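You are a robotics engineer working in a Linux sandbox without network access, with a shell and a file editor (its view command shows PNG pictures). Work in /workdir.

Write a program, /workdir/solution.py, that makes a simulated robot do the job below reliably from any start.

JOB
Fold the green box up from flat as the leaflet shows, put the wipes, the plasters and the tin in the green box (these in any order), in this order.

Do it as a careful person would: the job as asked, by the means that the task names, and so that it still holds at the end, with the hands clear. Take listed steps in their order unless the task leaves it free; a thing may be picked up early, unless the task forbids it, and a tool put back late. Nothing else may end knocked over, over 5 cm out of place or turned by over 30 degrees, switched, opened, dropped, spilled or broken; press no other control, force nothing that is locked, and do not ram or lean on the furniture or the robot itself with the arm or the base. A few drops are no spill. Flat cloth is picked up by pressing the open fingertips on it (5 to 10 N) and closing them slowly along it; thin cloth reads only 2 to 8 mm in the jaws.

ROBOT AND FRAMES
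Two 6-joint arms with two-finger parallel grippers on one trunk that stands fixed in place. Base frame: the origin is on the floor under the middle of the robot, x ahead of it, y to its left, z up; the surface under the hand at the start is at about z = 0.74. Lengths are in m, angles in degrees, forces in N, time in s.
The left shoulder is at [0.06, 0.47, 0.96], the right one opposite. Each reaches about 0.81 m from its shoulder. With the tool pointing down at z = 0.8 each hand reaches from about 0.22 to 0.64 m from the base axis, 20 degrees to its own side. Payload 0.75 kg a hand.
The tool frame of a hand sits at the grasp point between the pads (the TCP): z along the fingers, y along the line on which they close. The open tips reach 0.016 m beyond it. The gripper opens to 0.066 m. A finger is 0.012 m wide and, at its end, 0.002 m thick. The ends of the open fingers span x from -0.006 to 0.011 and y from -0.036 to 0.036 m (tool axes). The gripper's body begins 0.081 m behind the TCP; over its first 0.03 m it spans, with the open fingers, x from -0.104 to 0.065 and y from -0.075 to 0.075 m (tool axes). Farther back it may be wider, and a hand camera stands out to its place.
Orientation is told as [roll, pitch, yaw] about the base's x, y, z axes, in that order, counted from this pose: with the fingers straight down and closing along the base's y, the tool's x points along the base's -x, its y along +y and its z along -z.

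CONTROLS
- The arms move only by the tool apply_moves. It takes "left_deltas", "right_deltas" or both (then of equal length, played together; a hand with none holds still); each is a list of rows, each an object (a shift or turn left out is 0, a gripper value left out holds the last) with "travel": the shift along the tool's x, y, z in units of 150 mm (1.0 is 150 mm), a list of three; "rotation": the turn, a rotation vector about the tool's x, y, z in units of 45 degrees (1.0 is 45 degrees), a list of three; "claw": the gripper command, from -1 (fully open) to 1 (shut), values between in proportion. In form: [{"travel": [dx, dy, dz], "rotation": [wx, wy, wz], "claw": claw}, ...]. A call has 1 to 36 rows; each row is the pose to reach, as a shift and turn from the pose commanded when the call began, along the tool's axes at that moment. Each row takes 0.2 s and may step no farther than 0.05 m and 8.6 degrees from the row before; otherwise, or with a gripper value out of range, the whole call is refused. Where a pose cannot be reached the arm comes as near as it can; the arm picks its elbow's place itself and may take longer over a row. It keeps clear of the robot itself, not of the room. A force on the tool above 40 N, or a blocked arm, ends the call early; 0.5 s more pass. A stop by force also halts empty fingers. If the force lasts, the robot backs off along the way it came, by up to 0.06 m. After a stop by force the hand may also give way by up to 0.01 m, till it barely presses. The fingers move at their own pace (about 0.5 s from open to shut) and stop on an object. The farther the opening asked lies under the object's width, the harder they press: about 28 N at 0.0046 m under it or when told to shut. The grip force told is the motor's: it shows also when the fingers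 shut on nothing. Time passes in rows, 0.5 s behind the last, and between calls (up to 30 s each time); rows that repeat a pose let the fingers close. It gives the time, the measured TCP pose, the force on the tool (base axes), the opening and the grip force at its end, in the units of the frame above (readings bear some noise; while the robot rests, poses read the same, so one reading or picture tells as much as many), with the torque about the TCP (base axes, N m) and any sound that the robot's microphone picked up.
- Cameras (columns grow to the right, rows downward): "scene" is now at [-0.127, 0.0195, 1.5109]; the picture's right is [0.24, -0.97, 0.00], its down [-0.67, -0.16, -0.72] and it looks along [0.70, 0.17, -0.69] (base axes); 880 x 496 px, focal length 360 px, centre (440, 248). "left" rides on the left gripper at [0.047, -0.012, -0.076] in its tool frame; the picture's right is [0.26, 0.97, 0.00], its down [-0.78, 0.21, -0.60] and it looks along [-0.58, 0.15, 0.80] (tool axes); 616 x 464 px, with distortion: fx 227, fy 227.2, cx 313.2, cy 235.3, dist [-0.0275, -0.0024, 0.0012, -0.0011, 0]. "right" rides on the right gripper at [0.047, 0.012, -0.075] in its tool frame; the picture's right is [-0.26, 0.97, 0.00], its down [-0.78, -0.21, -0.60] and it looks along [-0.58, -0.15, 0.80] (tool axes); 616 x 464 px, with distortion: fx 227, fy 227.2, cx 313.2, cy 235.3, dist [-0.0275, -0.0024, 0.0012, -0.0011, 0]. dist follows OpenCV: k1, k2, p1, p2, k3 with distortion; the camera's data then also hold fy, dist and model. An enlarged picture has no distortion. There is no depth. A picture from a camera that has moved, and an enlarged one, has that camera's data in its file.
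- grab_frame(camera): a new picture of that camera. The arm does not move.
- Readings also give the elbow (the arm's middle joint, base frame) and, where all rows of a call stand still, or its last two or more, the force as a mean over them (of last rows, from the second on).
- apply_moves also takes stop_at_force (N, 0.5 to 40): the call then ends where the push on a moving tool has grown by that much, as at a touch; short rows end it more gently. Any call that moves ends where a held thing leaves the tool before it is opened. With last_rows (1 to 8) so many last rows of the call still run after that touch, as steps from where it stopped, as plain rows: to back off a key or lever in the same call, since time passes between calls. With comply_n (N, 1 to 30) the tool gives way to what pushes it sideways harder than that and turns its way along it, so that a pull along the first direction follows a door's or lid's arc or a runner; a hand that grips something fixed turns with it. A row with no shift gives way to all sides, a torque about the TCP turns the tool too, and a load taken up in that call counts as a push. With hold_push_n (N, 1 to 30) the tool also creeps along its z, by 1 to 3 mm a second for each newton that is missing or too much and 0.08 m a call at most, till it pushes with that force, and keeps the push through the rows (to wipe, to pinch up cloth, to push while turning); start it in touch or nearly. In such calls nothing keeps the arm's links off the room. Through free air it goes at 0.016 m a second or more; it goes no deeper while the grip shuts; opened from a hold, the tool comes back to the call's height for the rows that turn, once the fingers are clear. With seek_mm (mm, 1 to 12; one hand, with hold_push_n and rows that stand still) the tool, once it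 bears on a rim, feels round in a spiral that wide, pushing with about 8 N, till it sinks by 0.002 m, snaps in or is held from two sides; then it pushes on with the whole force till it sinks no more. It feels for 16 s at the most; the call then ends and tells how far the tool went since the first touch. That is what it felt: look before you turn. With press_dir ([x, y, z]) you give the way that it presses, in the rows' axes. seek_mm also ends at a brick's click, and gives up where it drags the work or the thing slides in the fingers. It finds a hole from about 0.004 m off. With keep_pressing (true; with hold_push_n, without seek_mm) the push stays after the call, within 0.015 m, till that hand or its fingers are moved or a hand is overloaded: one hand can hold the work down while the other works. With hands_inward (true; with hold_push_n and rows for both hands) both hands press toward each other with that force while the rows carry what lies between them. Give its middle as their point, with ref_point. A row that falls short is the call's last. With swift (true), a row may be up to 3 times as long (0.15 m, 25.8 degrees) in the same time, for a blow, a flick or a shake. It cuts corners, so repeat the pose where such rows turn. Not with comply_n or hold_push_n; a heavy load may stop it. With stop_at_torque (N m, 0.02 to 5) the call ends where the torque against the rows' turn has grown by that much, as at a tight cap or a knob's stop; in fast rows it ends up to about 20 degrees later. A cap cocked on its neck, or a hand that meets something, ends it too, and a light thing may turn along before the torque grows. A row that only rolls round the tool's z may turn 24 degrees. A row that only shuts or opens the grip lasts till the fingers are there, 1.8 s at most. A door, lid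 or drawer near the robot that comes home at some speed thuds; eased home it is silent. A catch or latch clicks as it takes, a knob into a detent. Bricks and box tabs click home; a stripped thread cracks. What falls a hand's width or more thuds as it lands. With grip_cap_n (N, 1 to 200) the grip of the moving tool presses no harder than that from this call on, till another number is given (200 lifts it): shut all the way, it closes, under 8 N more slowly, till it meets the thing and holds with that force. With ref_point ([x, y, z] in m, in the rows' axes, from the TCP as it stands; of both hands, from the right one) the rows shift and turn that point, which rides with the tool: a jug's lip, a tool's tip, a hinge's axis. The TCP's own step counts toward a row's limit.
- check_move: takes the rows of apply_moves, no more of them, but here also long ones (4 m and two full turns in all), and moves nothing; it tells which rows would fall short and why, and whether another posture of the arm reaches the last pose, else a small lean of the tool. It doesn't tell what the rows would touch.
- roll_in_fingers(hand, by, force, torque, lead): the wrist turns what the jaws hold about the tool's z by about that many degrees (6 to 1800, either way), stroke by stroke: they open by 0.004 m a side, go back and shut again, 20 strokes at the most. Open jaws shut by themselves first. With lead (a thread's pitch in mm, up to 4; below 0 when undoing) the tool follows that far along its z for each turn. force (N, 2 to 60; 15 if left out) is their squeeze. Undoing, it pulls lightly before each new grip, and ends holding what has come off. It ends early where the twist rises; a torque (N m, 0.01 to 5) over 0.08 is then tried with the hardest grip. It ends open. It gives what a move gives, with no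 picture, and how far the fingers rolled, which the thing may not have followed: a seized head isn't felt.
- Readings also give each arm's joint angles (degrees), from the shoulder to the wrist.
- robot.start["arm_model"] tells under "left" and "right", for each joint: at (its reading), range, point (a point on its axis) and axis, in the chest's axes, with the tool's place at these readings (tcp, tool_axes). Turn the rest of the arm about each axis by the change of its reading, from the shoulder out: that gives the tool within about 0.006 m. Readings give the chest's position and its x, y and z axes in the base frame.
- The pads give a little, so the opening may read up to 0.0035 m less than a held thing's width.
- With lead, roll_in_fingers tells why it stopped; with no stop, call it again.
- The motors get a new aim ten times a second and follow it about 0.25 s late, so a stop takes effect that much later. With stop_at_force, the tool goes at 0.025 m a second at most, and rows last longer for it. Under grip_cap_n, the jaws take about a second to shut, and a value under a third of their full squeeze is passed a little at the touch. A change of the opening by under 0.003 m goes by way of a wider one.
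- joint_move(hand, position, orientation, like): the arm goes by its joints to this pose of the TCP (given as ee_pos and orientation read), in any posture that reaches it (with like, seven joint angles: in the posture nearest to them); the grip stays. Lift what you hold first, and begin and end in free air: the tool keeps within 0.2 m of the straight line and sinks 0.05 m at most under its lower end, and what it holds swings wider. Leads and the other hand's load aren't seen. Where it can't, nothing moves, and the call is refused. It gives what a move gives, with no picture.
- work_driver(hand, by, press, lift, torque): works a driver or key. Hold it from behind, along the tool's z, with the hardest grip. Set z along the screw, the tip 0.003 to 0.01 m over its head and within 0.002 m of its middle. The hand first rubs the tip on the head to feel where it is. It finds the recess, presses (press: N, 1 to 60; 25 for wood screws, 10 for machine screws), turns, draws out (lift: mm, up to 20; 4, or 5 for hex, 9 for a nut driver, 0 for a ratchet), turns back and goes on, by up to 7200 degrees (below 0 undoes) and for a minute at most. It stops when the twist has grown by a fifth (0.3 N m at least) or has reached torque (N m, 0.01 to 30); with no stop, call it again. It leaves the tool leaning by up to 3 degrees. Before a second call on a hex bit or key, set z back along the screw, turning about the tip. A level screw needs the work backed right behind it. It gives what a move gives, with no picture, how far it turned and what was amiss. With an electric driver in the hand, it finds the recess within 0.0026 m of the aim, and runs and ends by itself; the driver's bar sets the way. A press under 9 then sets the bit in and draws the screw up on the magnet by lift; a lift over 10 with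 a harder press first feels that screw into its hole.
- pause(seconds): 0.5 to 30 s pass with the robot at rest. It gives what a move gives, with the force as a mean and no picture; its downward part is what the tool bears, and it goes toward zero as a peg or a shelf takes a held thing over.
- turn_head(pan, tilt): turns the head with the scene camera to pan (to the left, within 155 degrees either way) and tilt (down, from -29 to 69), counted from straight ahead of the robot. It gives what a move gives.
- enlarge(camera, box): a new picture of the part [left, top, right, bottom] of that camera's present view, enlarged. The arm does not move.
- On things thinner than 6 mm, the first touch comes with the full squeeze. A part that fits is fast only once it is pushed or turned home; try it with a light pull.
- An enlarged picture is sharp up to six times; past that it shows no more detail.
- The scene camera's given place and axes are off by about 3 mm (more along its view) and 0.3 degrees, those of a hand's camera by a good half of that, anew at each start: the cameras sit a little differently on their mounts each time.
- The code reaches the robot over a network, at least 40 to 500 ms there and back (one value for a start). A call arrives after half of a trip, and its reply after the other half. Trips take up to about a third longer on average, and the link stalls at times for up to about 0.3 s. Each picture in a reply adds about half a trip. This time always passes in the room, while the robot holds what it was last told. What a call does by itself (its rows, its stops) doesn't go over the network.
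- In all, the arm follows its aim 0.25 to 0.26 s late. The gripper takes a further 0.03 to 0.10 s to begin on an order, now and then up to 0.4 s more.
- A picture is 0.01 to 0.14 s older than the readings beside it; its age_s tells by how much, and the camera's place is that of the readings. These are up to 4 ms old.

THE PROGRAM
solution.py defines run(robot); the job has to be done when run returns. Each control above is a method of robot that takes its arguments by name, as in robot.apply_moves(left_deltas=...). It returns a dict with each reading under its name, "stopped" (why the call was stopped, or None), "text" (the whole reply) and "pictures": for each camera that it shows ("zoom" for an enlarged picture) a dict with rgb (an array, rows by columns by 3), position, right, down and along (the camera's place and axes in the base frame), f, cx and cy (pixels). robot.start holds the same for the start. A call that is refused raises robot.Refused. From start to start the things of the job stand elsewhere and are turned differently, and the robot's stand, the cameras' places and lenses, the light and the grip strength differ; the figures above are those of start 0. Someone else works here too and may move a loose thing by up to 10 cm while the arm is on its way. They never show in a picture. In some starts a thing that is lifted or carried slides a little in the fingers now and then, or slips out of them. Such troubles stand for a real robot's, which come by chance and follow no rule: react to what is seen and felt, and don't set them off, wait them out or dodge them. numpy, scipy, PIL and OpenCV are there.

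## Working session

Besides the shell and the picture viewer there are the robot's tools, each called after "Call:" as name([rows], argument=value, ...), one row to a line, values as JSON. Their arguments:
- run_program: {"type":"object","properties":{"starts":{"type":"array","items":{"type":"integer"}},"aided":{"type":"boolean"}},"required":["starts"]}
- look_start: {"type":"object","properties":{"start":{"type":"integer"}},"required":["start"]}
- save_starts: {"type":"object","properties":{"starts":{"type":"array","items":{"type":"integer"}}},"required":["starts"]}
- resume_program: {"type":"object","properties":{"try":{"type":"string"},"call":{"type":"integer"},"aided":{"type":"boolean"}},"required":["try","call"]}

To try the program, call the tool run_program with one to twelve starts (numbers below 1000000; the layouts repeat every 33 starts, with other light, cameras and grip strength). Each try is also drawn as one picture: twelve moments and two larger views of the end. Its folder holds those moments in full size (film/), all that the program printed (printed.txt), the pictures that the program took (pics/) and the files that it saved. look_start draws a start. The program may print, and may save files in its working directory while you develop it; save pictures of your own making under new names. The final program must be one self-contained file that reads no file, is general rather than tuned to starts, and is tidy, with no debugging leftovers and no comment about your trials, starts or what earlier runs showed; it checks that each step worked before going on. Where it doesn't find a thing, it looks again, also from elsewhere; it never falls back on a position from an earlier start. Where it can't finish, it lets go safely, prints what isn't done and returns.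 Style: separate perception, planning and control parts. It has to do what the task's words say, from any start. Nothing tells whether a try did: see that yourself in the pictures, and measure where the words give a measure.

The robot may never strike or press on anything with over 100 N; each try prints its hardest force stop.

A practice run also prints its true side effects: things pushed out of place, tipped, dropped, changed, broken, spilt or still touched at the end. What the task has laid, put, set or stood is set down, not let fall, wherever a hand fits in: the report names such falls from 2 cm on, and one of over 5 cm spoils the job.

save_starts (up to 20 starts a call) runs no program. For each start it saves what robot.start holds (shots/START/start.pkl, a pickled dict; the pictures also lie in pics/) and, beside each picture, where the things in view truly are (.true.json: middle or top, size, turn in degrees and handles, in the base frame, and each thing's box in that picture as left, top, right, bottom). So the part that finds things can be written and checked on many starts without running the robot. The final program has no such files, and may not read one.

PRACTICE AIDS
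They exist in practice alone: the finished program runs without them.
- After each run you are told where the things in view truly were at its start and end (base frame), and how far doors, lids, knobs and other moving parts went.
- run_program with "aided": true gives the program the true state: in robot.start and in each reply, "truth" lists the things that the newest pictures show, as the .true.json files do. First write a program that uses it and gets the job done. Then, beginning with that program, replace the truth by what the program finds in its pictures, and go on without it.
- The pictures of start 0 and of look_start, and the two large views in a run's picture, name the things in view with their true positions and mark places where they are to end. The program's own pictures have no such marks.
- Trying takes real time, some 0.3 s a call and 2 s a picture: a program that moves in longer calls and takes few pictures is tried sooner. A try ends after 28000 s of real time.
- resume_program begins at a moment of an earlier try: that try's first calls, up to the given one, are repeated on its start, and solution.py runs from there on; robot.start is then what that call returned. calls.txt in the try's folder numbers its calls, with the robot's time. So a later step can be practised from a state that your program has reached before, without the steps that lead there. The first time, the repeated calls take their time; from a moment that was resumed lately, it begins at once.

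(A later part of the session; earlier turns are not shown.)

```bash
cd /workdir; cat src/g_ctl.py
```

```text
# ---------------------------------------------------------------------------------------------
# CONTROL
# ---------------------------------------------------------------------------------------------

PARK = {"left": (np.array([0.27, 0.50, 1.06]), R_DOWN), "right": (np.array([0.30, -0.45, 1.05]), R_DOWN)}
PINCH_PRESS, EAR_PRESS, CLAMP, GOODS_GRIP, CARRY_Z = 28, 18, 26, 22, TABLE_Z + 0.095
COMPLIANCE = np.array([0.8, 0.12, 0.15, 0.9, 0.3, 5.5])  # degrees per newton metre


class Interrupted(Exception):
    """A motion ended early or could not be made."""


class OutOfReach(Interrupted):
    """The arm cannot take up a pose."""


class SagModel:
    """Learns how far the soft joints rest from their aims: an offset, a load term and friction."""

    def __init__(self, hand):
        self.hand, self.slack = hand, np.zeros(6)
        self.weights = np.r_[np.zeros(6), 0, 0.13, 0.14, 0.45, 0.3, 0, np.ones(6)]
        self.C = np.diag(np.r_[[0.15] * 6, 0, 0.03, 0.05, 0.2, 0.2, 0, [0.25] * 6] ** 2)

    def loads(self, q):
        """Gravity torques, friction bands and the fingertips' Jacobian (millimetres and degrees)."""
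        p, R, axes, points = chain(self.hand, q)
        masses = ((points[1:3].mean(0), 0.8, 1), (points[2:4].mean(0), 0.9, 2), (p - 0.125 * R[:, 2], 1.0, 5))
        torque = sum(9.8 * mass * (np.cross(centre - points, -Z) * axes).sum(1) * (np.arange(6) <= last)
                     for centre, mass, last in masses)
        band = np.array([0.13, 0.13 + 0.08 * abs(torque[1]), 0.4, 0.2, 0.22, 0.17])
        return torque, band, np.r_[np.cross(axes, p + R @ TIP - points).T * RAD / MM, axes.T]

    def aim(self, q, push):
        """The aim that brings the joints to q; push tells which way each of them is moving."""
        torque, band, _ = self.loads(q)
        offset, load, friction = self.weights.reshape(3, 6)
        return q - offset - load * torque + friction * band * push

    def advance(self, before, after):
        self.slack = np.clip(self.slack + (after - before) / self.loads(after)[1], -1, 1)

    def learn(self, aim, p, R, within=15):
        """Takes in where the hand has come to rest; tells whether that is near where it was expected."""
        torque, band, J = self.loads(aim)
        p0, R0 = chain(self.hand, aim)[:2]
        H = np.c_[J, J * torque, -J * band * self.slack]
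        miss = np.r_[(p + R @ TIP - p0 - R0 @ TIP) / MM, rotvec(R @ R0.T)] - H @ self.weights
        if np.linalg.norm(miss[:3]) > within:
            return False
        self.C[:6, :6] += np.diag([0.06, 0.05, 0.05, 0.06, 0.06, 0.06]) ** 2
        K = self.C @ H.T @ np.linalg.inv(H @ self.C @ H.T + np.diag([0.7, 0.7, 0.8, 0.4, 0.4, 0.4]) ** 2)
        self.weights, self.C = self.weights + K @ miss, self.C - K @ H @ self.C
        return True


class Arm:
    """Moves one hand through true poses; a waypoint is (position, axes) with or without an opening."""

    def __init__(self, rig, hand):
        self.rig, self.hand, self.sag = rig, hand, SagModel(hand)
        self.wanted = self.aim = None
        self.push, self.opening = np.zeros(6), FULL_OPEN
        self.pressing, self.trim, self.idle_force = 0, np.zeros(3), np.zeros(3)
        self.load = self.origin = None

    def told(self, name):
        return self.rig.readings[f"{self.hand}_{name}"]

    @property
    def partner(self):
        return next(arm for arm in self.rig.arms.values() if arm is not self)

    @property
    def reading(self):
        return np.array(self.told("ee_pos")), rpy(*self.told("orientation")), np.delete(self.told("joint angles"), 2)

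    @property
    def width(self):
        return self.told("gripper_width")

    @property
    def holding(self):
        return self.load is not None and abs(self.width - self.load.size[1]) < 0.008

    def true_pose(self, reading):
        p, R = self.rig.belief.true_tool(self.hand, reading)[:2]
        return p + R @ TIP, R

    @property
    def pose(self):
        return self.true_pose(self.reading)

    @property
    def goal(self):
        return self.true_pose((*chain(self.hand, self.wanted)[:2], self.wanted))

    def joints(self, p, R):
        q, spare = self.rig.belief.as_read(self.hand, p - R @ TIP, R)[:2]
        if spare < 0.001 or (q < JOINT_LOW - [0, 0, 0, 0, 4, 0]).any() or (q > JOINT_HIGH).any():
            raise OutOfReach("out of reach")
        return q

    def rest_here(self):
        self.aim, self.pressing = self.reading[:2], 0
        self.wanted = posture(self.hand, *self.aim)[0]

    def command(self, p, R):
        """Sets the commanded pose outright, with the elbow up; tells whether the arm went there."""
        angles = Rotation.from_matrix(R @ R_DOWN.T).as_euler("xyz", degrees=True)
        like = np.insert(posture(self.hand, p, R)[0], 2, 0)
        try:
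            stopped = self.rig.call("joint_move", hand=self.hand, position=list(p), orientation=list(angles),
                                    like=list(like))["stopped"]
        except Interrupted:
            stopped = True
        self.aim = p, R
        if stopped:
            self.rest_here()
        return not stopped

    def take_over(self, pose=None):
        """Starts afresh from a known commanded pose: the present one, unless another is given."""
        if self.command(*(pose or self.reading[:2])):
            self.wanted, self.pressing = posture(self.hand, *self.aim)[0], 0

    def follow(self, way, step=0.025, loaded=False, press=0, **options):
        """Goes along straight pieces, with the jaws whichever way round is nearer.

        loaded: the hand touches something; press: it pushes straight down with this force all the way.
        """
        rows, (p0, R0) = [], self.goal
        for p, R, *opening in way:
            R = R if R[:, 1] @ R0[:, 1] > 0 else R @ HALF_TURN
            w = rotvec(R0.T @ R)
            count = int(max(1, np.ceil(np.linalg.norm(p - p0) / step), np.ceil(np.linalg.norm(w) / 6)))
            rows += [(self.joints(p0 + (p - p0) * t, R0 @ turn(w * t)), opening[0] if opening else None)
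                     for t in np.arange(1, count + 1) / count]
            p0, R0 = p, R
        self.play(rows, loaded or press > 0, press, options)

    def go(self, *waypoint, **options):
        self.follow([waypoint], **options)

    def rise(self, height, **options):
        p, R = self.goal
        self.go(p + Z * height, R, **options)

    def back_off(self, distance, **options):
        self.go(*above(self.goal, distance), **options)

    def swing_path(self, p, R, floor):
        """Joint angles on the way to a pose: all joints turn evenly, but the fingertips stay above the floor."""
        last, path = self.joints(p, R), []
        for q in np.linspace(self.wanted, last, 2 + int(np.abs(last - self.wanted).max() / 2))[1:]:
            place, axes = self.true_pose((*chain(self.hand, q)[:2], q))
            path.append(self.joints(place + Z * (floor - place[2]), axes) if place[2] < floor - MM else q)
        return path

    def swing(self, path, opening=None, step=0.035, loaded=False):
        rows, (p0, R0) = [], chain(self.hand, self.wanted)[:2]
        for q, following in zip(path, path[1:]):
            p, R = chain(self.hand, following)[:2]
            if np.linalg.norm(p - p0) > step or np.linalg.norm(rotvec(R0.T @ R)) > 7:
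                rows.append((q, opening))
                p0, R0 = chain(self.hand, q)[:2]
        self.play(rows + [(path[-1], opening)], loaded, 0, {})

    def settle(self):
        for _ in range(2):
            if np.linalg.norm(self.pose[0] - self.goal[0]) > MM:
                self.go(*self.goal)

    def bear(self, force, sideways=True):
        """Presses straight down where the hand stands, and trims the push by what the motors feel."""
        if force != self.pressing:
            self.go(*self.goal, press=force)
        for _ in range(3):
            excess = self.told("wrist_force") - self.idle_force - Z * force
            excess[:2] *= sideways
            if np.linalg.norm(excess[:2]) > 3 or excess[2] < -2.5 or min(excess[2], -self.trim[2]) > 5:
                self.trim = np.clip(self.trim + excess * [0.5, 0.5, 0.8], -16, [16, 16, 0])
                self.go(*self.goal, press=force)

    def play(self, rows, loaded, press, options):
        last = self.wanted if press else posture(self.hand, *self.reading[:2])[0]
        before, aims = posture(self.hand, *self.aim)[0], []
        if np.abs(np.diff([self.wanted] + [q for q, _ in rows], axis=0)).max() > 90:
            raise OutOfReach("the wrist would have to wind round")
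        self.trim = self.trim * (press > 0)
        rising = np.arange(self.pressing + 7, press + 7, 7).clip(max=press)
        for force, q, opening in [(force, last, None) for force in rising] + [(press, *row) for row in rows]:
            effort = (self.trim - Z * force) @ self.sag.loads(q)[2][:3] * MM / RAD
            self.push, last = np.clip(self.push + (q - last) / 0.1, -1, 1), q
            if force:
                self.push = np.where(np.abs(effort) > 0.1 * force, np.sign(effort), self.push)
            if opening is not None and (abs(opening - self.opening) > 0.0031 or opening in (0, FULL_OPEN)):
                self.opening = opening
            aim = self.sag.aim(q, self.push) + COMPLIANCE * effort
            aims += [(between, self.opening) for between in short_steps(self.hand, before, aim)]
            before, self.pressing = aim, force
        for _ in range(len(aims) // 36 + 10):
            aims = aims and self.send(aims[:36], options) + aims[36:]
        if aims:
            self.rest_here()
            raise Interrupted("the motion is stopped again and again")
        self.wanted = last
        if not loaded:
            if not self.sag.learn(aim, *self.reading[:2]) and self.command(*self.aim):
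                self.sag.learn(aim, *self.reading[:2], 40 if self.pose[0][2] > CARRY_Z else 15)
            self.idle_force = np.array(self.told("wrist_force"))

    def send(self, aims, options):
        """Plays up to 36 aims; returns those that are left where card has slid out of the jaws on the way."""
        (p0, R0), rows, before = self.aim, [], posture(self.hand, *self.aim)[0]
        for q, opening in aims:
            p, R = chain(self.hand, q)[:2]
            rows.append({"travel": list(R0.T @ (p - p0) / 0.15), "rotation": list(rotvec(R0.T @ R) / 45),
                         "claw": claw(opening)})
            self.sag.advance(before, q)
            before = q
        reply = self.rig.call("apply_moves", **{self.hand + "_deltas": rows}, **options)
        self.aim = p, R
        if reply["stopped"]:
            row = re.search(r"row (\d+).*left the tool", reply["stopped"])
            if not row or self.load and not self.holding:
                for arm in (self, self.partner):
                    arm.rest_here()
                raise Interrupted(reply["stopped"])
            self.partner.hold_on()
            self.aim = self.reading[:2]
            (q, opening), *later = aims[min(int(row.group(1)), len(aims)) - 1:]
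            return [(between, opening) for between in short_steps(self.hand, posture(self.hand, *self.aim)[0], q)] + later
        if any("reach" in key for key in reply):
            self.take_over()
            raise OutOfReach("a pose was not reached")
        return []

    def grip(self, opening, force=200):
        """Opens or shuts the jaws with the arm at rest; returns their width."""
        self.opening = opening
        if self.rig.call("apply_moves", **{self.hand + "_deltas": [{"claw": claw(opening)}]}, grip_cap_n=force)["stopped"]:
            self.aim = self.reading[:2]
            self.partner.hold_on()
        return self.width

    def hold_on(self):
        """A stop leaves both hands aiming where they stand; this takes up a press again."""
        self.aim = self.reading[:2]
        if self.pressing:
            self.go(*self.goal, press=self.pressing)


def short_steps(hand, start, end):
    """Joint angles from start to end, so close together that each makes one row."""
    (p0, R0), (p1, R1) = chain(hand, start)[:2], chain(hand, end)[:2]
    count = 1 + int(max(np.linalg.norm(p1 - p0) / 0.047, np.linalg.norm(rotvec(R0.T @ R1)) / 8.2))
    return np.linspace(start, end, count + 1)[1:]


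def claw(opening):
    return float(np.clip(1 - 2 * opening / FULL_OPEN, -1, 1))


class Rig:
    """The robot with its latest readings, its two arms and the belief about where things are."""

    def __init__(self, robot):
        self.robot, self.readings, self.belief = robot, robot.start, Belief()
        self.arms = {hand: Arm(self, hand) for hand in SHOULDER}
        self.clicks, self.overview = 0, None

    def call(self, name, **arguments):
        try:
            reply = getattr(self.robot, name)(**arguments)
        except self.robot.Refused as refusal:
            raise Interrupted(f"{name} was refused: {refusal}") from None
        if "left_ee_pos" in reply:
            self.readings = reply
        self.clicks += str(reply.get("heard")).count("click")
        return reply

    def picture(self, camera):
        data = self.call("grab_frame", camera=camera)["pictures"][camera]
        pic = Picture(data, camera, self.arms[camera].reading if camera in self.arms else None)
        self.belief.locate(pic)
        if camera == "scene":
            self.overview = pic
        return pic

    def close_up(self, point, half=80):
        """An enlarged picture from the scene camera around a point."""
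        rows, columns = self.overview.colour.shape[:2]
        halves = np.array([half * columns / rows, half])
        middle = np.clip(self.overview.project(point), halves, [columns, rows] - halves)
        frame = [int(value) for value in np.r_[middle - halves, middle + halves]]
        pic = Picture(self.call("enlarge", camera="scene", box=frame)["pictures"]["zoom"], "scene")
        self.belief.locate(pic)
        return pic


def keep_jaws(way):
    return [waypoint[:2] for waypoint in way]


def jaws_late(way):
    """The jaws answer sooner than the arm, so each opening is ordered one row later."""
    return [way[0][:2]] + [(*pose[:2], earlier[2]) for pose, earlier in zip(way[1:] + way[-1:], way)]


def take_card(arm, pose, opening, force=200):
    """Comes down over an upright panel and shuts the jaws on it."""
    arm.go(*above(pose, 0.05), opening)
    arm.go(*pose)
    arm.settle()
    if not 0.0007 < arm.grip(0, force) < 0.008:
        raise Interrupted("no card between the fingers")


def pinch_wall(arm, box, wall, roll):
    """Pinches a lying wall between its crease and its edge, and rolls the hand so that the edge comes up."""
    section = Section(box, wall)

    def hold(height, angle, width=66):
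        return section.hold(INNER, -4.5, height, angle, width)

    arm.follow([hold(40, roll), hold(6, roll)])
    arm.settle()
    arm.go(*hold(1.4, roll), loaded=True)
    arm.bear(18)
    arm.bear(18 + np.clip(PINCH_PRESS - arm.told("wrist_force")[2], 0, 11))
    width = arm.grip(0, 12) / MM
    if width > 15:
        for last, easing in ((20, 0), (44, 6)):
            arm.follow(keep_jaws(hold(1.4, angle, width - 1) for angle in np.linspace(roll, last, 7)[1:]),
                       press=arm.pressing - easing)
            roll = last
    arm.follow([hold(4, roll, width)[:2], hold(8, roll), hold(8, roll)], loaded=True)
    arm.follow([hold(25, roll / 2), hold(70, 0)])


def raise_wall(arm, box, wall):
    """With one fingertip on the base, shuts the jaws under a slanting wall so that it stands up."""
    section, z = Section(box, wall), 1.4
    arm.follow([section.hold(INNER, -8, height, 0, 66) for height in (40, 6)])
    arm.settle()
    arm.go(*section.hold(INNER, -8, z, 1, 66), loaded=True)
    arm.bear(16)
    arm.follow(section.path(INNER, (-8, z, 1, 66), (-8, z, 5, 30), (-8, z, 30, 8)), press=16, grip_cap_n=12)
    arm.follow(section.path(INNER, (-8, z, 30, 8), (-8, 4, 30, 8), (-8, 7, 0, 48)), loaded=True)
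    arm.rise(0.085)


def bend_wall(arm, box, wall):
    """Bends a wall far inward, so that it springs back to nearly upright."""
    take_card(arm, bend_pose(box, wall, box.angle[wall]), 0.036, 12)
    for start, stop in ((box.angle[wall], 128), (128, WALL_BEND), (WALL_BEND, 91)):
        arm.follow([bend_pose(box, wall, angle) for angle in np.linspace(start, stop, 12)[1:]], loaded=True)
    arm.grip(0.04)
    arm.back_off(0.06)


def fold_ear(arm, box, ear):
    """Turns an ear far inward by rolling the wrist, and lets it go where it rests."""
    take_card(arm, ear_pose(box, ear, box.angle[ear]), 0.024)
    for start, stop in ((box.angle[ear], EAR_BEND), (EAR_BEND, 84)):
        angles = np.linspace(start, stop, 2 + int(abs(stop - start) / 5.8))[1:]
        arm.follow([ear_pose(box, ear, angle) for angle in angles], loaded=True)
    arm.grip(0.024)
    arm.rise(0.08)


def tip_box(arm, box, end, wall):
    """Stands the box on one end and lays it back, so that the table creases that end's flap."""
    take_card(arm, tip_pose(box, end, wall, 0), 0.03)
    arc = [tip_pose(box, end, wall, angle) for angle in np.linspace(0, TIPPING, 22)]
    try:
        arm.follow(arc[1:], loaded=True)
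    finally:
        reached = np.argmin([np.linalg.norm(p - arm.goal[0]) for p, _ in arc])
        arm.follow(arc[reached::-1], loaded=True)
    arm.grip(0.03)
    arm.back_off(0.09)


def slide_box(arm, box, path, wall):
    """Slides the box along the path by one of its walls."""
    take_card(arm, wall_grasp(box, wall, height=36), 0.03)
    arm.follow([wall_grasp(box.moved(spot), wall, height=37.5) for spot in path[1:]], loaded=True, step=0.012)
    arm.grip(0.03)
    arm.back_off(0.08)


def drag_box(arm, box, path, x):
    """Drags the lying card along the path under both fingertips."""
    arm.go(*above(press_pose(box, x), 0.005), FULL_OPEN)
    arm.settle()
    arm.go(*press_pose(box, x), loaded=True)
    for first in range(1, len(path), 2):
        arm.bear(14, sideways=False)
        arm.follow([press_pose(box.moved(spot), x) for spot in path[first:first + 2]], press=14, step=0.008)
    arm.go(arm.pose[0] + Z * 0.01, arm.goal[1], loaded=True)
    arm.rise(0.07)


def check_footing(arm):
    if arm.pose[0][2] < arm.goal[0][2] - 0.009:
        raise Interrupted("the fingers have slipped off the card")


def hold_ears(arm, box, end, lean):
    """Lands on the sloping tops of two ears and swings them in over the base, pressing harder as they go.

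    Returns how far along the ears the fingertips stand.
    """
    along = next((u for u in range(42, 52) if ear_hold(box, end, lean, u)[2] < FULL_OPEN - MM), 52)
    p, R, width = ear_hold(box, end, lean, along)
    arm.go(p + Z * 0.008, R, min(width, FULL_OPEN))
    arm.settle()
    arm.go(p, R, loaded=True)
    ears = [end + wall for wall in "FB"]
    for angles, force in zip(np.linspace([box.angle[ear] for ear in ears], [91, 91], 5), (5, 7, 9, 11, 12)):
        p, R, width = ear_hold(box.folded(**dict(zip(ears, angles))), end, lean, along)
        arm.go(p - Section(box, end).outward * force * MM / 6, R, min(width, FULL_OPEN), press=force)
        check_footing(arm)
    arm.bear(EAR_PRESS - 6, sideways=False)
    return along


def draw_walls_up(arm, box, end, lean, along, target):
    """Closes or opens the fingers that stand on the ears, which turns both long walls to the target angle."""
    def hold(front, back):
        return ear_hold(box.folded(F=front, B=back, **{end + "F": 90, end + "B": 90}), end, lean, along)

    start = np.array([box.angle["F"], box.angle["B"]])
    (p, R), opening, (p0, R0, width0) = arm.goal, arm.opening, hold(*start)
    count = max(1, int(abs(hold(target, target)[2] - width0) / 0.004))
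    arm.bear(EAR_PRESS, sideways=False)
    for angles in np.linspace(start, [target, target], count + 1)[1:]:
        p1, R1, width1 = hold(*angles)
        arm.go(p + p1 - p0, R1 @ R0.T @ R, opening + width1 - width0, press=EAR_PRESS)
        check_footing(arm)
        arm.bear(EAR_PRESS, sideways=False)
        check_footing(arm)


def hold_end(arm, box, end, lean):
    """Holds the box down by the top of a locked end."""
    arm.go(*anchor_pose(box, end, lean, -3.5, 68), 0.05)
    arm.settle()
    arm.go(*anchor_pose(box, end, lean, -3.5, 59), loaded=True)
    arm.bear(12)
    check_footing(arm)


def lift_flap(arm, box, end):
    """Stands a creased end flap upright with the back of the inner finger, a curled one with the outer finger."""
    section, keys = Section(box, end), lift_keys(box, end)
    arm.follow([section.hold(INNER, *key) for key in keys[:2]])
    arm.follow(section.path(INNER, *keys[1:]), loaded=True)


def push_flap_over(arm, box, end):
    """Bends an upright flap over the ears, and brings the outer finger up against the outer wall."""
    section = Section(box, end)
    arm.follow(section.path(INNER, *PUSH_OVER[:3]), loaded=True)
    arm.follow(jaws_late(section.path(INNER, *PUSH_OVER[2:])), loaded=True)


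def roll_flap(arm, box, end, keys):
    """Turns the inner wall down between the fingers, which takes its tabs over the base to their slots."""
    section, keys, clicks = Section(box, end), PUSH_OVER[-1:] + keys, arm.rig.clicks + 2
    for pair in zip(keys, keys[1:]):
        arm.follow(section.path(INNER, *pair), loaded=True, grip_cap_n=30)
    seat_tabs(arm, box, end, clicks)


def seat_tabs(arm, box, end, clicks):
    """Clamps the double wall low down and drags it downward till the count of clicks is reached, then lets go."""
    section = Section(box, end)
    if arm.rig.clicks < clicks:
        arm.go(*end_pose(box, end, 20), loaded=True)
        arm.grip(0, CLAMP)
    for z in (14, 10, *range(8, -12, -2)):
        if arm.rig.clicks >= clicks or arm.told("wrist_force")[2] > 33 or section.measure(arm.pose[0])[1] < 6:
            break
        arm.go(*end_pose(box, end, z), loaded=True, step=0.002 if z > 8 else 0.0002)
    arm.go(*end_pose(box, end, section.measure(arm.pose[0])[1]), loaded=True)
    for opening in (0.016, 0.03, FULL_OPEN):
        arm.grip(opening)
    arm.go(*end_pose(box, end, 125))


def press_end(arm, box, end):
    """Comes down astride a rolled-in end whose tabs have not clicked, and seats them."""
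    arm.go(*end_pose(box, end, 72), 0.032)
    arm.settle()
    arm.go(*end_pose(box, end, 20))
    seat_tabs(arm, box, end, arm.rig.clicks + 2)


def pick_up(arm, thing, grasp):
    """Comes down round one of the goods, shuts the jaws on it and lifts it over the box's rim."""
    pose = grasp.pose(thing)
    arm.go(*grasp.hover(thing, thing.top + grasp.dip + 0.008))
    arm.settle()
    arm.go(*pose, step=0.01)
    arm.grip(0, GOODS_GRIP)
    arm.load, arm.origin = thing, pose
    if not arm.holding:
        raise Interrupted(f"{thing.name}: not between the fingers")
    arm.follow([at_height(pose, pose[0][2] + 0.012), grasp.hover(thing, CARRY_Z)], step=0.012)


def set_down(arm, pose):
    """Lowers the load till it stands, opens the jaws just enough and rises."""
    arm.go(*at_height(pose, CARRY_Z))
    arm.settle()
    arm.go(pose[0] + Z * 0.03, pose[1], step=0.012)
    arm.settle()
    arm.follow([(pose[0] + Z * 0.006, pose[1]), (pose[0] - Z * 0.002, pose[1])], loaded=True, step=0.008)
    if not arm.holding:
        raise Interrupted(f"{arm.load.name}: slipped out")
    arm.grip(arm.load.size[1] + RELEASE)
    arm.load = None
    arm.follow([(pose[0] + Z * 0.025, pose[1]), at_height(pose, TRAVEL_Z)], step=0.012)


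FOLDS = {"pinch": pinch_wall, "raise": raise_wall, "bend": bend_wall, "ear": fold_ear, "tip": tip_box, "press": press_end}
```

```bash
cd /workdir; cat src/a_geo.py src/c_find.py src/d_goods.py
```

```text
"""Folds the green box up from flat and puts the wipes, the plasters and the tin into it.

GEOMETRY    the arms' kinematics and the box as a tree of hinged panels
PERCEPTION  finds the box, the goods and the free table in pictures, and calibrates the arms
PLANNING    hand poses for each fold, and places on the table where all of them are reachable
CONTROL     moves the soft arms through true poses
JOB         looks, picks the next step, does it and looks again

Lengths are in metres and angles in degrees; tables of box measures and fold keys are in millimetres.
A hand's pose is the point midway between its fingertips and the tool's axes.
"""
import re
from collections import Counter

import cv2
import numpy as np
from scipy.sparse import csr_matrix
from scipy.sparse.csgraph import dijkstra
from scipy.spatial.transform import Rotation

# ---------------------------------------------------------------------------------------------
# GEOMETRY
# ---------------------------------------------------------------------------------------------

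X, Y, Z = np.eye(3)
RAD = np.pi / 180
MM = 0.001
TABLE_Z = 0.74

R_DOWN = np.diag([-1.0, 1.0, -1.0])
HALF_TURN = np.diag([-1.0, -1.0, 1.0])
FLANGE_TO_TOOL = np.array([[0.0, 0, 1], [0, 1, 0], [-1, 0, 0]])
SHOULDER = {"left": np.array([0.06, 0.47, 0.96]), "right": np.array([0.06, -0.47, 0.96])}
SENSE = {"left": -1, "right": 1}
UPPER_ARM, FOREARM, HAND = np.array([0.06, 0.0, 0.3]), 0.3, 0.2
TIP = np.array([0.004, 0.0, 0.016])
FULL_OPEN = 0.066


def unit(v):
    return np.asarray(v, float) / np.linalg.norm(v)


def turn(vector):
    """Rotation matrix of a rotation vector."""
    return cv2.Rodrigues(np.radians(np.asarray(vector, float)))[0]


def rot(axis, angle):
    return turn(unit(axis) * angle)


def rotvec(R):
    return Rotation.from_matrix(R).as_rotvec(degrees=True)


def rpy(roll, pitch, yaw):
    return rot(Z, yaw) @ rot(Y, pitch) @ rot(X, roll) @ R_DOWN


def tool_axes(pointing, closing):
    z = unit(pointing)
    y = unit(closing - z * (closing @ z))
    return np.c_[np.cross(y, z), y, z]


def polar(radius, angle):
    return radius * np.array([np.cos(angle * RAD), np.sin(angle * RAD)])


def wrap(angle, period=360):
    return (angle + period / 2) % period - period / 2


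def gap(across, up):
    """Distance from a block, given the distances beyond its side and beyond its top."""
    return np.hypot(np.maximum(across, 0), np.maximum(up, 0)) + np.minimum(np.maximum(across, up), 0)


def chain(hand, q):
    """TCP pose for six joint angles, with each joint's axis and a point on it."""
    s, p = SENSE[hand], SHOULDER[hand]
    R, axes, points = np.eye(3), [], []
    links = (None, UPPER_ARM, FOREARM * X, None, None, HAND * X)
    for axis, angle, link in zip((s * Z, Y, Y, s * X, Y, s * X), q - np.array([0, 0, 90, 0, 0, 0]), links):
        axes.append(R @ axis)
        points.append(p)
        R = R @ turn(axis * angle)
        if link is not None:
            p = p + R @ link
    return p, R @ FLANGE_TO_TOOL, np.array(axes), np.array(points)


def posture(hand, p, R):
    """Joint angles (elbow up, wrist bent down), spare reach, wrist and elbow for any array of TCP poses."""
    s, upper = SENSE[hand], np.linalg.norm(UPPER_ARM)
    wrist = p - HAND * R[..., 2]
    x, y, z = np.moveaxis(wrist - SHOULDER[hand], -1, 0)
    out, far, yaw = np.hypot(x, y), np.sqrt(x * x + y * y + z * z), np.arctan2(y, x)
    rise = np.arctan2(z, out) + np.arccos(np.clip((upper ** 2 + far ** 2 - FOREARM ** 2) / (2 * upper * far), -1, 1))
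    slope = np.arctan2(z - upper * np.sin(rise), out - upper * np.cos(rise))
    forward = np.stack([np.cos(slope) * np.cos(yaw), np.cos(slope) * np.sin(yaw), np.sin(slope)], -1)
    side = np.stack([-np.sin(yaw), np.cos(yaw), 0 * yaw], -1)
    W = np.stack([forward, side, np.cross(forward, side)], -2) @ R @ FLANGE_TO_TOOL.T
    shoulder = np.pi / 2 - np.arctan2(UPPER_ARM[0], UPPER_ARM[2]) - rise
    q = np.stack([s * yaw, shoulder, np.pi / 2 - shoulder - slope, s * np.arctan2(W[..., 1, 0], -W[..., 2, 0]),
                  np.arccos(np.clip(W[..., 0, 0], -1, 1)), s * np.arctan2(W[..., 0, 1], W[..., 0, 2])], -1)
    return q / RAD, upper + FOREARM - far, wrist, wrist - FOREARM * forward


CARD = 0.0028
FLOOR_Z = TABLE_Z + CARD / 2
HALF_LENGTH, HALF_WIDTH, WALL = 98.3, 61.5, 58.0
SIGN = {"F": -1, "B": 1, "L": -1, "R": 1}
EARS = ("LF", "RF", "LB", "RB")
ALL_PARTS = ("F", "B", *EARS, "L", "R")


def blank_panels():
    """Panels of the blank: parent, a point on the crease, its axis, corners, and which sides are cut edges.

    F and B are the long walls; each end L and R has two ears and a flap of outer wall, top strip and inner wall.
    """
    corners = [(HALF_LENGTH * sx, HALF_WIDTH * sy) for sx, sy in ((1, -1), (1, 1), (-1, 1), (-1, -1))]
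    panels = {"base": (None, (0, 0, 0), Z, corners, ())}
    ear = [(95, 64), (149, 65), (152, 67.6), (152, 102.2), (127, 115.5), (95, 117.3)]
    for wall in "FB":
        sy = SIGN[wall]
        corners = [(x, y * sy) for x, y in ((95, HALF_WIDTH), (95, 119.5), (-95, 119.5), (-95, HALF_WIDTH))]
        panels[wall] = ("base", (0, HALF_WIDTH * sy, 0), X * sy, corners, (1,))
        for end in "LR":
            sx = SIGN[end]
            panels[end + wall] = (wall, (95 * sx, 0, 0), -Y * sx, [(x * sx, y * sy) for x, y in ear], (0, 1, 2, 3, 4))
    for end in "LR":
        sx = SIGN[end]
        for part, parent, x0, x1, y0, y1, cut in (("o", "base", HALF_LENGTH, 156.3, 63, 63, (0, 2)),
                                                  ("t", end + "o", 156.3, 163.2, 59, 58.7, (0, 2)),
                                                  ("i", end + "t", 163.2, 219.2, 58.7, 56.3, (0, 1, 2))):
            corners = [(x0 * sx, -y0), (x1 * sx, -y1), (x1 * sx, y1), (x0 * sx, y0)]
            panels[end + part] = (parent, (x0 * sx, 0, 0), -Y * sx, corners, cut)
    return {name: dict(parent=parent, pivot=np.array(pivot) * MM, axis=axis, cut=cut,
                       corners=np.c_[corners, np.zeros(len(corners))] * MM)
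            for name, (parent, pivot, axis, corners, cut) in panels.items()}


def panel_edges(panels):
    """Points along all sides (panel, point, outward direction, cut or not) and each panel's bounding lines."""
    rows, bounds = [], np.zeros((len(panels), 6, 3))
    for k, panel in enumerate(panels.values()):
        corners = panel["corners"]
        for side, (a, b) in enumerate(zip(corners, np.roll(corners, -1, 0))):
            outward = unit(np.cross(b - a, Z))
            outward *= np.sign(outward @ (a - corners.mean(0)))
            bounds[k, side] = outward[0], outward[1], -outward @ a
            count = max(1, int(np.linalg.norm(b - a) / 0.006))
            for point in a + np.outer(np.arange(count) + 0.5, b - a) / count:
                on_tab = abs(point[0]) > 0.219 and 0.020 < abs(point[1]) < 0.044
                rows.append(np.r_[k, point + outward * CARD * on_tab, outward, side in panel["cut"]])
    rows = np.array(rows)
    return rows[:, 0].astype(int), rows[:, 1:4], rows[:, 4:7], rows[:, 7] > 0, bounds


def lineage(name):
    return [name] + lineage(PANELS[name]["parent"]) if name else []


PANELS = blank_panels()
HINGES = list(PANELS)[1:]
MOVES_WITH = np.array([[hinge in lineage(name) for hinge in HINGES] for name in PANELS])
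EDGE_PANEL, EDGE_POINT, EDGE_OUTWARD, EDGE_CUT, PANEL_BOUNDS = panel_edges(PANELS)


class Box:
    """The box on the table, from its state: x, y, yaw and the angles of its creases."""

    def __init__(self, state):
        self.state = np.array(state, float)
        self.p, self.yaw, self.R = np.r_[self.state[:2], FLOOR_Z], self.state[2], rot(Z, self.state[2])
        self.angle = dict(zip(HINGES, self.state[3:]))
        self.frames = {"base": (self.p, self.R)}
        for name in HINGES:
            panel = PANELS[name]
            (p, R), fold = self.frames[panel["parent"]], turn(panel["axis"] * self.angle[name])
            self.frames[name] = p + R @ (panel["pivot"] - fold @ panel["pivot"]), R @ fold
        self.origins, self.axes = (np.array(part) for part in zip(*self.frames.values()))

    def point(self, panel, local):
        p, R = self.frames[panel]
        return np.asarray(local) @ R.T + p

    def place(self, panels, local):
        return self.origins[panels] + np.einsum("nij,nj->ni", self.axes[panels], local)

    def folded(self, **angles):
        return Box(np.r_[self.state[:3], [angles.get(name, self.angle[name]) for name in HINGES]])

    def moved(self, spot):
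        return Box(np.r_[spot, self.state[3:]])

    def first_hit(self, eye, points):
        """Where the ray from the eye through each point meets a panel, as a share of the way to the point."""
        start = np.einsum("pji,pj->pi", self.axes, eye - self.origins)[:, None]
        way = (points - eye) @ self.axes
        share = -start[..., 2] / (way[..., 2] + 1e-12)
        hit = start + way * share[..., None]
        hit[..., 2] = 1
        inside = (hit @ PANEL_BOUNDS.transpose(0, 2, 1)).max(2) <= 0
        return np.where(inside & (share > 0), share, np.inf).min(0)

    def room_inside(self, P):
        """How far within the walls of the finished box the points lie, seen from above."""
        x, y, _ = np.moveaxis(np.abs((P - self.p) @ self.R), -1, 0)
        return np.minimum(0.089 - x, 0.060 - y)

    def distance(self, P):
        """Distance from the ring of walls of the finished box."""
        return gap(np.abs(self.room_inside(P) + 0.005) - 0.005, P[..., 2] - FLOOR_Z - WALL * MM)


GOODS = {"tin": (50, 50, 28), "plasters": (70, 42, 24), "wipes": (86, 46, 30)}
LABEL_RADIUS = 0.021
CIRCLE = np.c_[polar(1, np.arange(0, 360, 7.5)).T, np.zeros(48)]
CUBE_EDGES = np.array([np.roll([t, a, b], axis) for axis in range(3) for a in (-1, 1) for b in (-1, 1)
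                       for t in np.linspace(-0.85, 0.85, 8)])


class Thing:
    """One of the goods at a pose; at rest its z is up, and the jaws take it across its y."""

    def __init__(self, name, size, p, R):
        self.name, self.size, self.p, self.R, self.round = name, size, p, R, name == "tin"
        self.yaw, self.tilt = np.arctan2(R[1, 0], R[0, 0]) / RAD, np.arccos(min(R[2, 2], 1)) / RAD
        self.bottom, self.top = p[2] - size[2] / 2, p[2] + size[2] / 2

    def placed(self, p, R):
        return Thing(self.name, self.size, p, R)

    def carried(self, before, after):
        """The thing after a frame (position, axes) that it rides with has moved."""
        change = after[1] @ before[1].T
        return self.placed(after[0] + change @ (self.p - before[0]), change @ self.R)

    def edges(self):
        return self.p + (np.r_[CIRCLE + Z, CIRCLE - Z] if self.round else CUBE_EDGES) * self.size / 2 @ self.R.T

    def outline(self, eye):
        """Points where its colour ends, as seen from the eye: round the tin's label, or round a whole packet."""
        if self.round:
            return self.p + (CIRCLE * LABEL_RADIUS + Z * self.size[2] / 2) @ self.R.T
        facing = (np.abs(CUBE_EDGES) == 1) & (CUBE_EDGES * ((eye - self.p) @ self.R) > self.size / 2)
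        return self.edges()[facing.sum(1) == 1]

    def distance(self, P):
        local = np.abs((P - self.p) @ self.R)
        x, y, z = np.moveaxis(local - self.size / 2, -1, 0)
        return gap(np.linalg.norm(local[..., :2], axis=-1) - self.size[0] / 2 if self.round else gap(x, y), z)


CELL = 0.005
GRID = np.stack(np.meshgrid(np.arange(-0.1, 1.0, CELL), np.arange(-0.7, 0.9, CELL), [TABLE_Z], indexing="ij"), -1)[:, :, 0]
DECK_SHADOW = 0.2


def cell_of(P):
    return (P[..., :2] - GRID[0, 0, :2]) / CELL


def morph(mask, operation, radius):
    size = 2 * round(radius / CELL) + 1
    disc = cv2.getStructuringElement(cv2.MORPH_ELLIPSE, (size, size))
    return cv2.morphologyEx(mask.astype(np.uint8), operation, disc) > 0


def distance_to(mask):
    """Distance of each cell from the mask, negative inside it."""
    outside, inside = (cv2.distanceTransform(m.astype(np.uint8), cv2.DIST_L2, 5) for m in (~mask, mask))
    return np.clip((outside - inside) * CELL, -1, 1)


def from_above(pic):
    """The picture laid onto the table's plane, and which cells it shows."""
    return pic.sample(pic.project(GRID)), pic.shows(GRID) & (GRID[..., 0] > DECK_SHADOW)


def silhouette(box, pic):
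    """The cells of the table's plane that the box covers in the picture."""
    mask = np.zeros(GRID.shape[:2], np.uint8)
    for name, panel in PANELS.items():
        ray = box.point(name, panel["corners"]) - pic.p
        cells = cell_of(pic.p + ray * (TABLE_Z - pic.p[2]) / ray[:, 2:])
        cv2.fillConvexPoly(mask, np.round(cells[:, ::-1] * 16).astype(np.int32), 1, shift=4)
    return morph(mask, cv2.MORPH_CLOSE, CELL)


def search_box(box, pic, turns, within):
    """The place (x, y, yaw) near the box's own where its shape best covers the green in the picture."""
    colour, shown = from_above(pic)
    green = np.where(is_card(colour), 1.0, np.where(is_robot(colour), 0.0, -1.0)) * shown
    half = round(0.26 / CELL)
    green = np.pad(green, half).astype(np.float32)
    i, j = np.round(cell_of(box.p)).astype(int)
    near, found = np.linalg.norm(GRID - box.p, axis=-1) < within, []
    for yaw in box.yaw + turns:
        shape = silhouette(box.moved([*GRID[i, j, :2], yaw]), pic)
        template = np.pad(2.0 * shape - morph(shape, cv2.MORPH_DILATE, 0.015), half)
        template = template[i:i + 2 * half + 1, j:j + 2 * half + 1].astype(np.float32)
        score = np.where(near, cv2.matchTemplate(green, template, cv2.TM_CCORR), -np.inf)
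        found.append((score.max(), *GRID.reshape(-1, 3)[score.argmax(), :2], yaw))
    return np.array(max(found)[1:])


def refold(box, pics, part):
    """The box with the crease angles of one wall, ear or end flap that agree best with the pictures."""
    moving = MOVES_WITH[:, HINGES.index(part + "o" if part in ("L", "R") else part)]

    def rating(shape):
        confirmed, denied = evidence(shape, pics, 6)
        return confirmed.sum() - denied.sum() if shape is box or confirmed[moving].sum() > 5 else -np.inf

    def best(shapes):
        return max([box] + [box.folded(**shape) for shape in shapes], key=rating)

    if part not in ("L", "R"):
        return best({part: angle} for angle in range(-4, 112, 4))
    outer, strip, inner = (part + panel for panel in "oti")
    bends = {0, 105, 180, round(box.angle[strip] + box.angle[inner])}
    box = best({outer: angle, strip: bend / 2, inner: bend / 2} for angle in range(-2, 95, 4) for bend in bends)
    return best({strip: bend / 2, inner: bend / 2} for bend in range(0, 185, 6))


class Sighting:
    """A belief fitted to pictures, with how well they bear it out."""

    def __init__(self, prior, pics, reaches):
        self.belief = prior.fitted(pics, reaches)
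        self.box = self.belief.box
        confirmed, denied = evidence(self.box, pics)
        self.confirmed, self.score = confirmed.sum(), confirmed.sum() - denied.sum()
        self.doubt = (denied.sum() + 10) / (confirmed.sum() + 1)
        wrong = [name for name, yes, no in zip(HINGES, confirmed[1:], denied[1:]) if no > 3 + 0.4 * yes]
        self.wrong = {name[0] if name[-1] in "oti" else name for name in wrong}


def sight_box(prior, pics, changed=(), reaches=(16, 10, 6, 4, 3)):
    """Fits the belief to the pictures, and tries other angles for the parts that may have changed."""
    best, parts = Sighting(prior, pics, reaches), set(changed)
    for _ in range(2):
        box, start = best.box, prior.copy()
        for part in sorted(parts, key=lambda name: (name not in ("F", "B"), name)):
            box = refold(box, pics, part)
        angles = {name: box.angle[name] for name in HINGES if abs(box.angle[name] - best.box.angle[name]) > 3}
        if not angles:
            break
        if prior.C[0, 0] > 0.003 ** 2:
            start.x[:3] = best.box.state[:3]
        start.expect(5, **angles)
        trial = Sighting(start, pics, reaches[-4:])
        if trial.score < best.score + 4 or trial.confirmed < best.confirmed + 2:
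            break
        best, prior, parts = trial, start, trial.wrong & parts
    return best


class TableMap:
    """Distances on the table's plane: to low things, to tall things, and to the end of the free table top."""

    def __init__(self, pic, box):
        colour, shown = from_above(pic)
        light, covered = colour.mean(-1), morph(silhouette(box, pic), cv2.MORPH_DILATE, 0.015)
        tint = np.ptp(colour, axis=-1) / (light + 0.05)
        pale = shown & (tint < 0.2) & ~is_robot(colour)
        contrast = np.abs(light - cv2.GaussianBlur(light, (0, 0), 1.2)) / (light + 0.01)
        plain = morph(pale & (contrast < 0.025) | covered, cv2.MORPH_OPEN, 0.03)
        labels = cv2.connectedComponents(plain.astype(np.uint8), connectivity=4)[1]
        table = labels == labels[tuple(np.round(cell_of(box.p)).astype(int))]
        table = morph(table, cv2.MORPH_DILATE, 0.01) & (pale | covered)
        red, green, blue = np.moveaxis(colour, -1, 0)
        coloured = shown & ~is_robot(colour) & ((red > 1.2 * green) | (blue > 1.3 * red) | (tint > 0.7))
        low = morph(morph(coloured & ~covered, cv2.MORPH_CLOSE, 0.01), cv2.MORPH_OPEN, 0.01)
        low |= morph(low, cv2.MORPH_DILATE, 0.07) & shown & ~table & ~covered & (light < 0.6 * np.median(light[table]))
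        printed = morph((pale | shown & is_card(colour)) & ~table & ~low, cv2.MORPH_CLOSE, 0.01)
        patches = cv2.connectedComponents(morph(printed, cv2.MORPH_OPEN, 0.03).astype(np.uint8))[1]
        inner = np.where(morph(patches > 0, cv2.MORPH_ERODE, 0.02), patches, 0)
        marks = np.bincount(inner.ravel(), ((contrast > 0.06) & (light > 0.55)).ravel(), patches.max() + 1)
        tall = (patches > 0) & (marks[patches] * CELL ** 2 > 0.003)
        self.to_low, self.to_tall, self.to_rim = distance_to(low), distance_to(tall), distance_to(~table)


RESTING_Z = TABLE_Z + 0.004
AT_REST = np.array([0.02, 0.02, 0.003, 1.5, 1.5, 30])
ANYHOW = np.array([0.02, 0.02, 0.008, 10, 10, 30])
IN_HAND = np.array([0.008, 0.002, 0.008, 2, 10, 3])


def likely_places(name, pic):
    """The places within reach where a small patch of a thing's colour stands out, the clearest first."""
    plane = GRID + Z * 0.03
    mask = (has_colour_of(name, pic.sample(pic.project(plane))) & pic.shows(plane)).astype(np.float32)
    score = cv2.GaussianBlur(mask, (0, 0), 2.5) - cv2.GaussianBlur(mask, (0, 0), 7)
    near = np.min([np.linalg.norm(plane - shoulder, axis=-1) for shoulder in SHOULDER.values()], 0) < 0.85
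    peaks = near & (score > 0.06) & (score == cv2.dilate(score, np.ones((9, 9))))
    return plane[peaks][np.argsort(-score[peaks])][:4]


class Patches:
    """The patches of one thing's colour in a picture, as distances from their rims in pixels."""

    def __init__(self, name, pic):
        mask = cv2.medianBlur(has_colour_of(name, pic.colour, True).astype(np.uint8), 3)
        mask = cv2.morphologyEx(mask, cv2.MORPH_CLOSE, np.ones((3, 3)))
        cv2.drawContours(mask, cv2.findContours(mask, cv2.RETR_EXTERNAL, cv2.CHAIN_APPROX_SIMPLE)[0], -1, 1, -1)
        outside, inside = (np.maximum(cv2.distanceTransform(m, cv2.DIST_L2, 5) - 0.5, 0) for m in (1 - mask, mask))
        self.pic, self.field = pic, cv2.GaussianBlur(np.clip(outside - inside, -200, 200), (0, 0), 1)
        cover = is_robot(pic.colour, 0.3) | is_goods(pic.colour)
        self.cover = cv2.dilate((cover & (mask == 0)).astype(np.uint8), np.ones((3, 3)))

    def misses(self, P):
        """How far off a patch's rim each point is seen, in metres at its own distance."""
        uv = self.pic.project(P).astype(np.float32)
        pixels = cv2.remap(self.field, uv[None], None, cv2.INTER_LINEAR, borderMode=cv2.BORDER_REPLICATE)[0]
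        return pixels * ((P - self.pic.p) @ self.pic.R[:, 2]) / self.pic.f[0]

    def in_view(self, P, box):
        cover = cv2.remap(self.cover, self.pic.project(P)[None].astype(np.float32), None, cv2.INTER_NEAREST)[0]
        return self.pic.shows(P) & (box.first_hit(self.pic.p, P) > 0.995) & (cover == 0)


def fit_thing(guess, spread, views, box):
    """The pose near a guess whose outline lies best on the patches, and how well they bear it out (up to 1)."""
    thing, change, known = guess, np.zeros(6), np.diag(spread ** -2.0)
    for scale in np.array([10, 10, 6, 6, 3, 3, 2, 1.5, 1.2, 1.2]) * MM:
        H, gradient, confirmed, seen, total = known.copy(), known @ change, 0, 0, 0
        for view in views:
            P = thing.outline(view.pic.p)
            visible, miss = view.in_view(P, box), view.misses(P)
            slope = np.stack([view.misses(P + axis * MM) - view.misses(P - axis * MM) for axis in guess.R.T], 1) / (2 * MM)
            J = np.c_[slope, np.cross((P - thing.p) @ guess.R, slope) * RAD]
            weight = 0.3 * visible * scale ** 2 / (scale ** 2 + miss ** 2) ** 2
            H, gradient = H + J.T @ (J * weight[:, None]), gradient + J.T @ (weight * miss)
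            confirmed, seen, total = confirmed + (visible & (np.abs(miss) < 0.002)).sum(), seen + visible.sum(), total + len(P)
        change = change - np.linalg.solve(H, gradient)
        thing = guess.placed(guess.p + guess.R @ change[:3], guess.R @ turn(change[3:]))
    return thing, confirmed / max(seen, total / 2, 1)


def sight_thing(name, place, pic, box):
    """The thing that rests about at a place, on whichever face and turned however, and how sure that is."""
    views, fits = [Patches(name, pic)], []
    for doubt, order in enumerate(([0, 1, 2], [0, 2, 1], [1, 2, 0])[:1 if name == "tin" else 3]):
        size = np.array(GOODS[name])[order] * MM
        for yaw in range(0, 180, 180 if name == "tin" else 45):
            guess = Thing(name, size, np.r_[place[:2], RESTING_Z + size[2] / 2], rot(Z, yaw))
            fits.append(fit_thing(guess, AT_REST, views, box))
            fits[-1] = fits[-1][0], fits[-1][1] - 0.1 * doubt
    return max(fits, key=lambda fit: fit[1])
```

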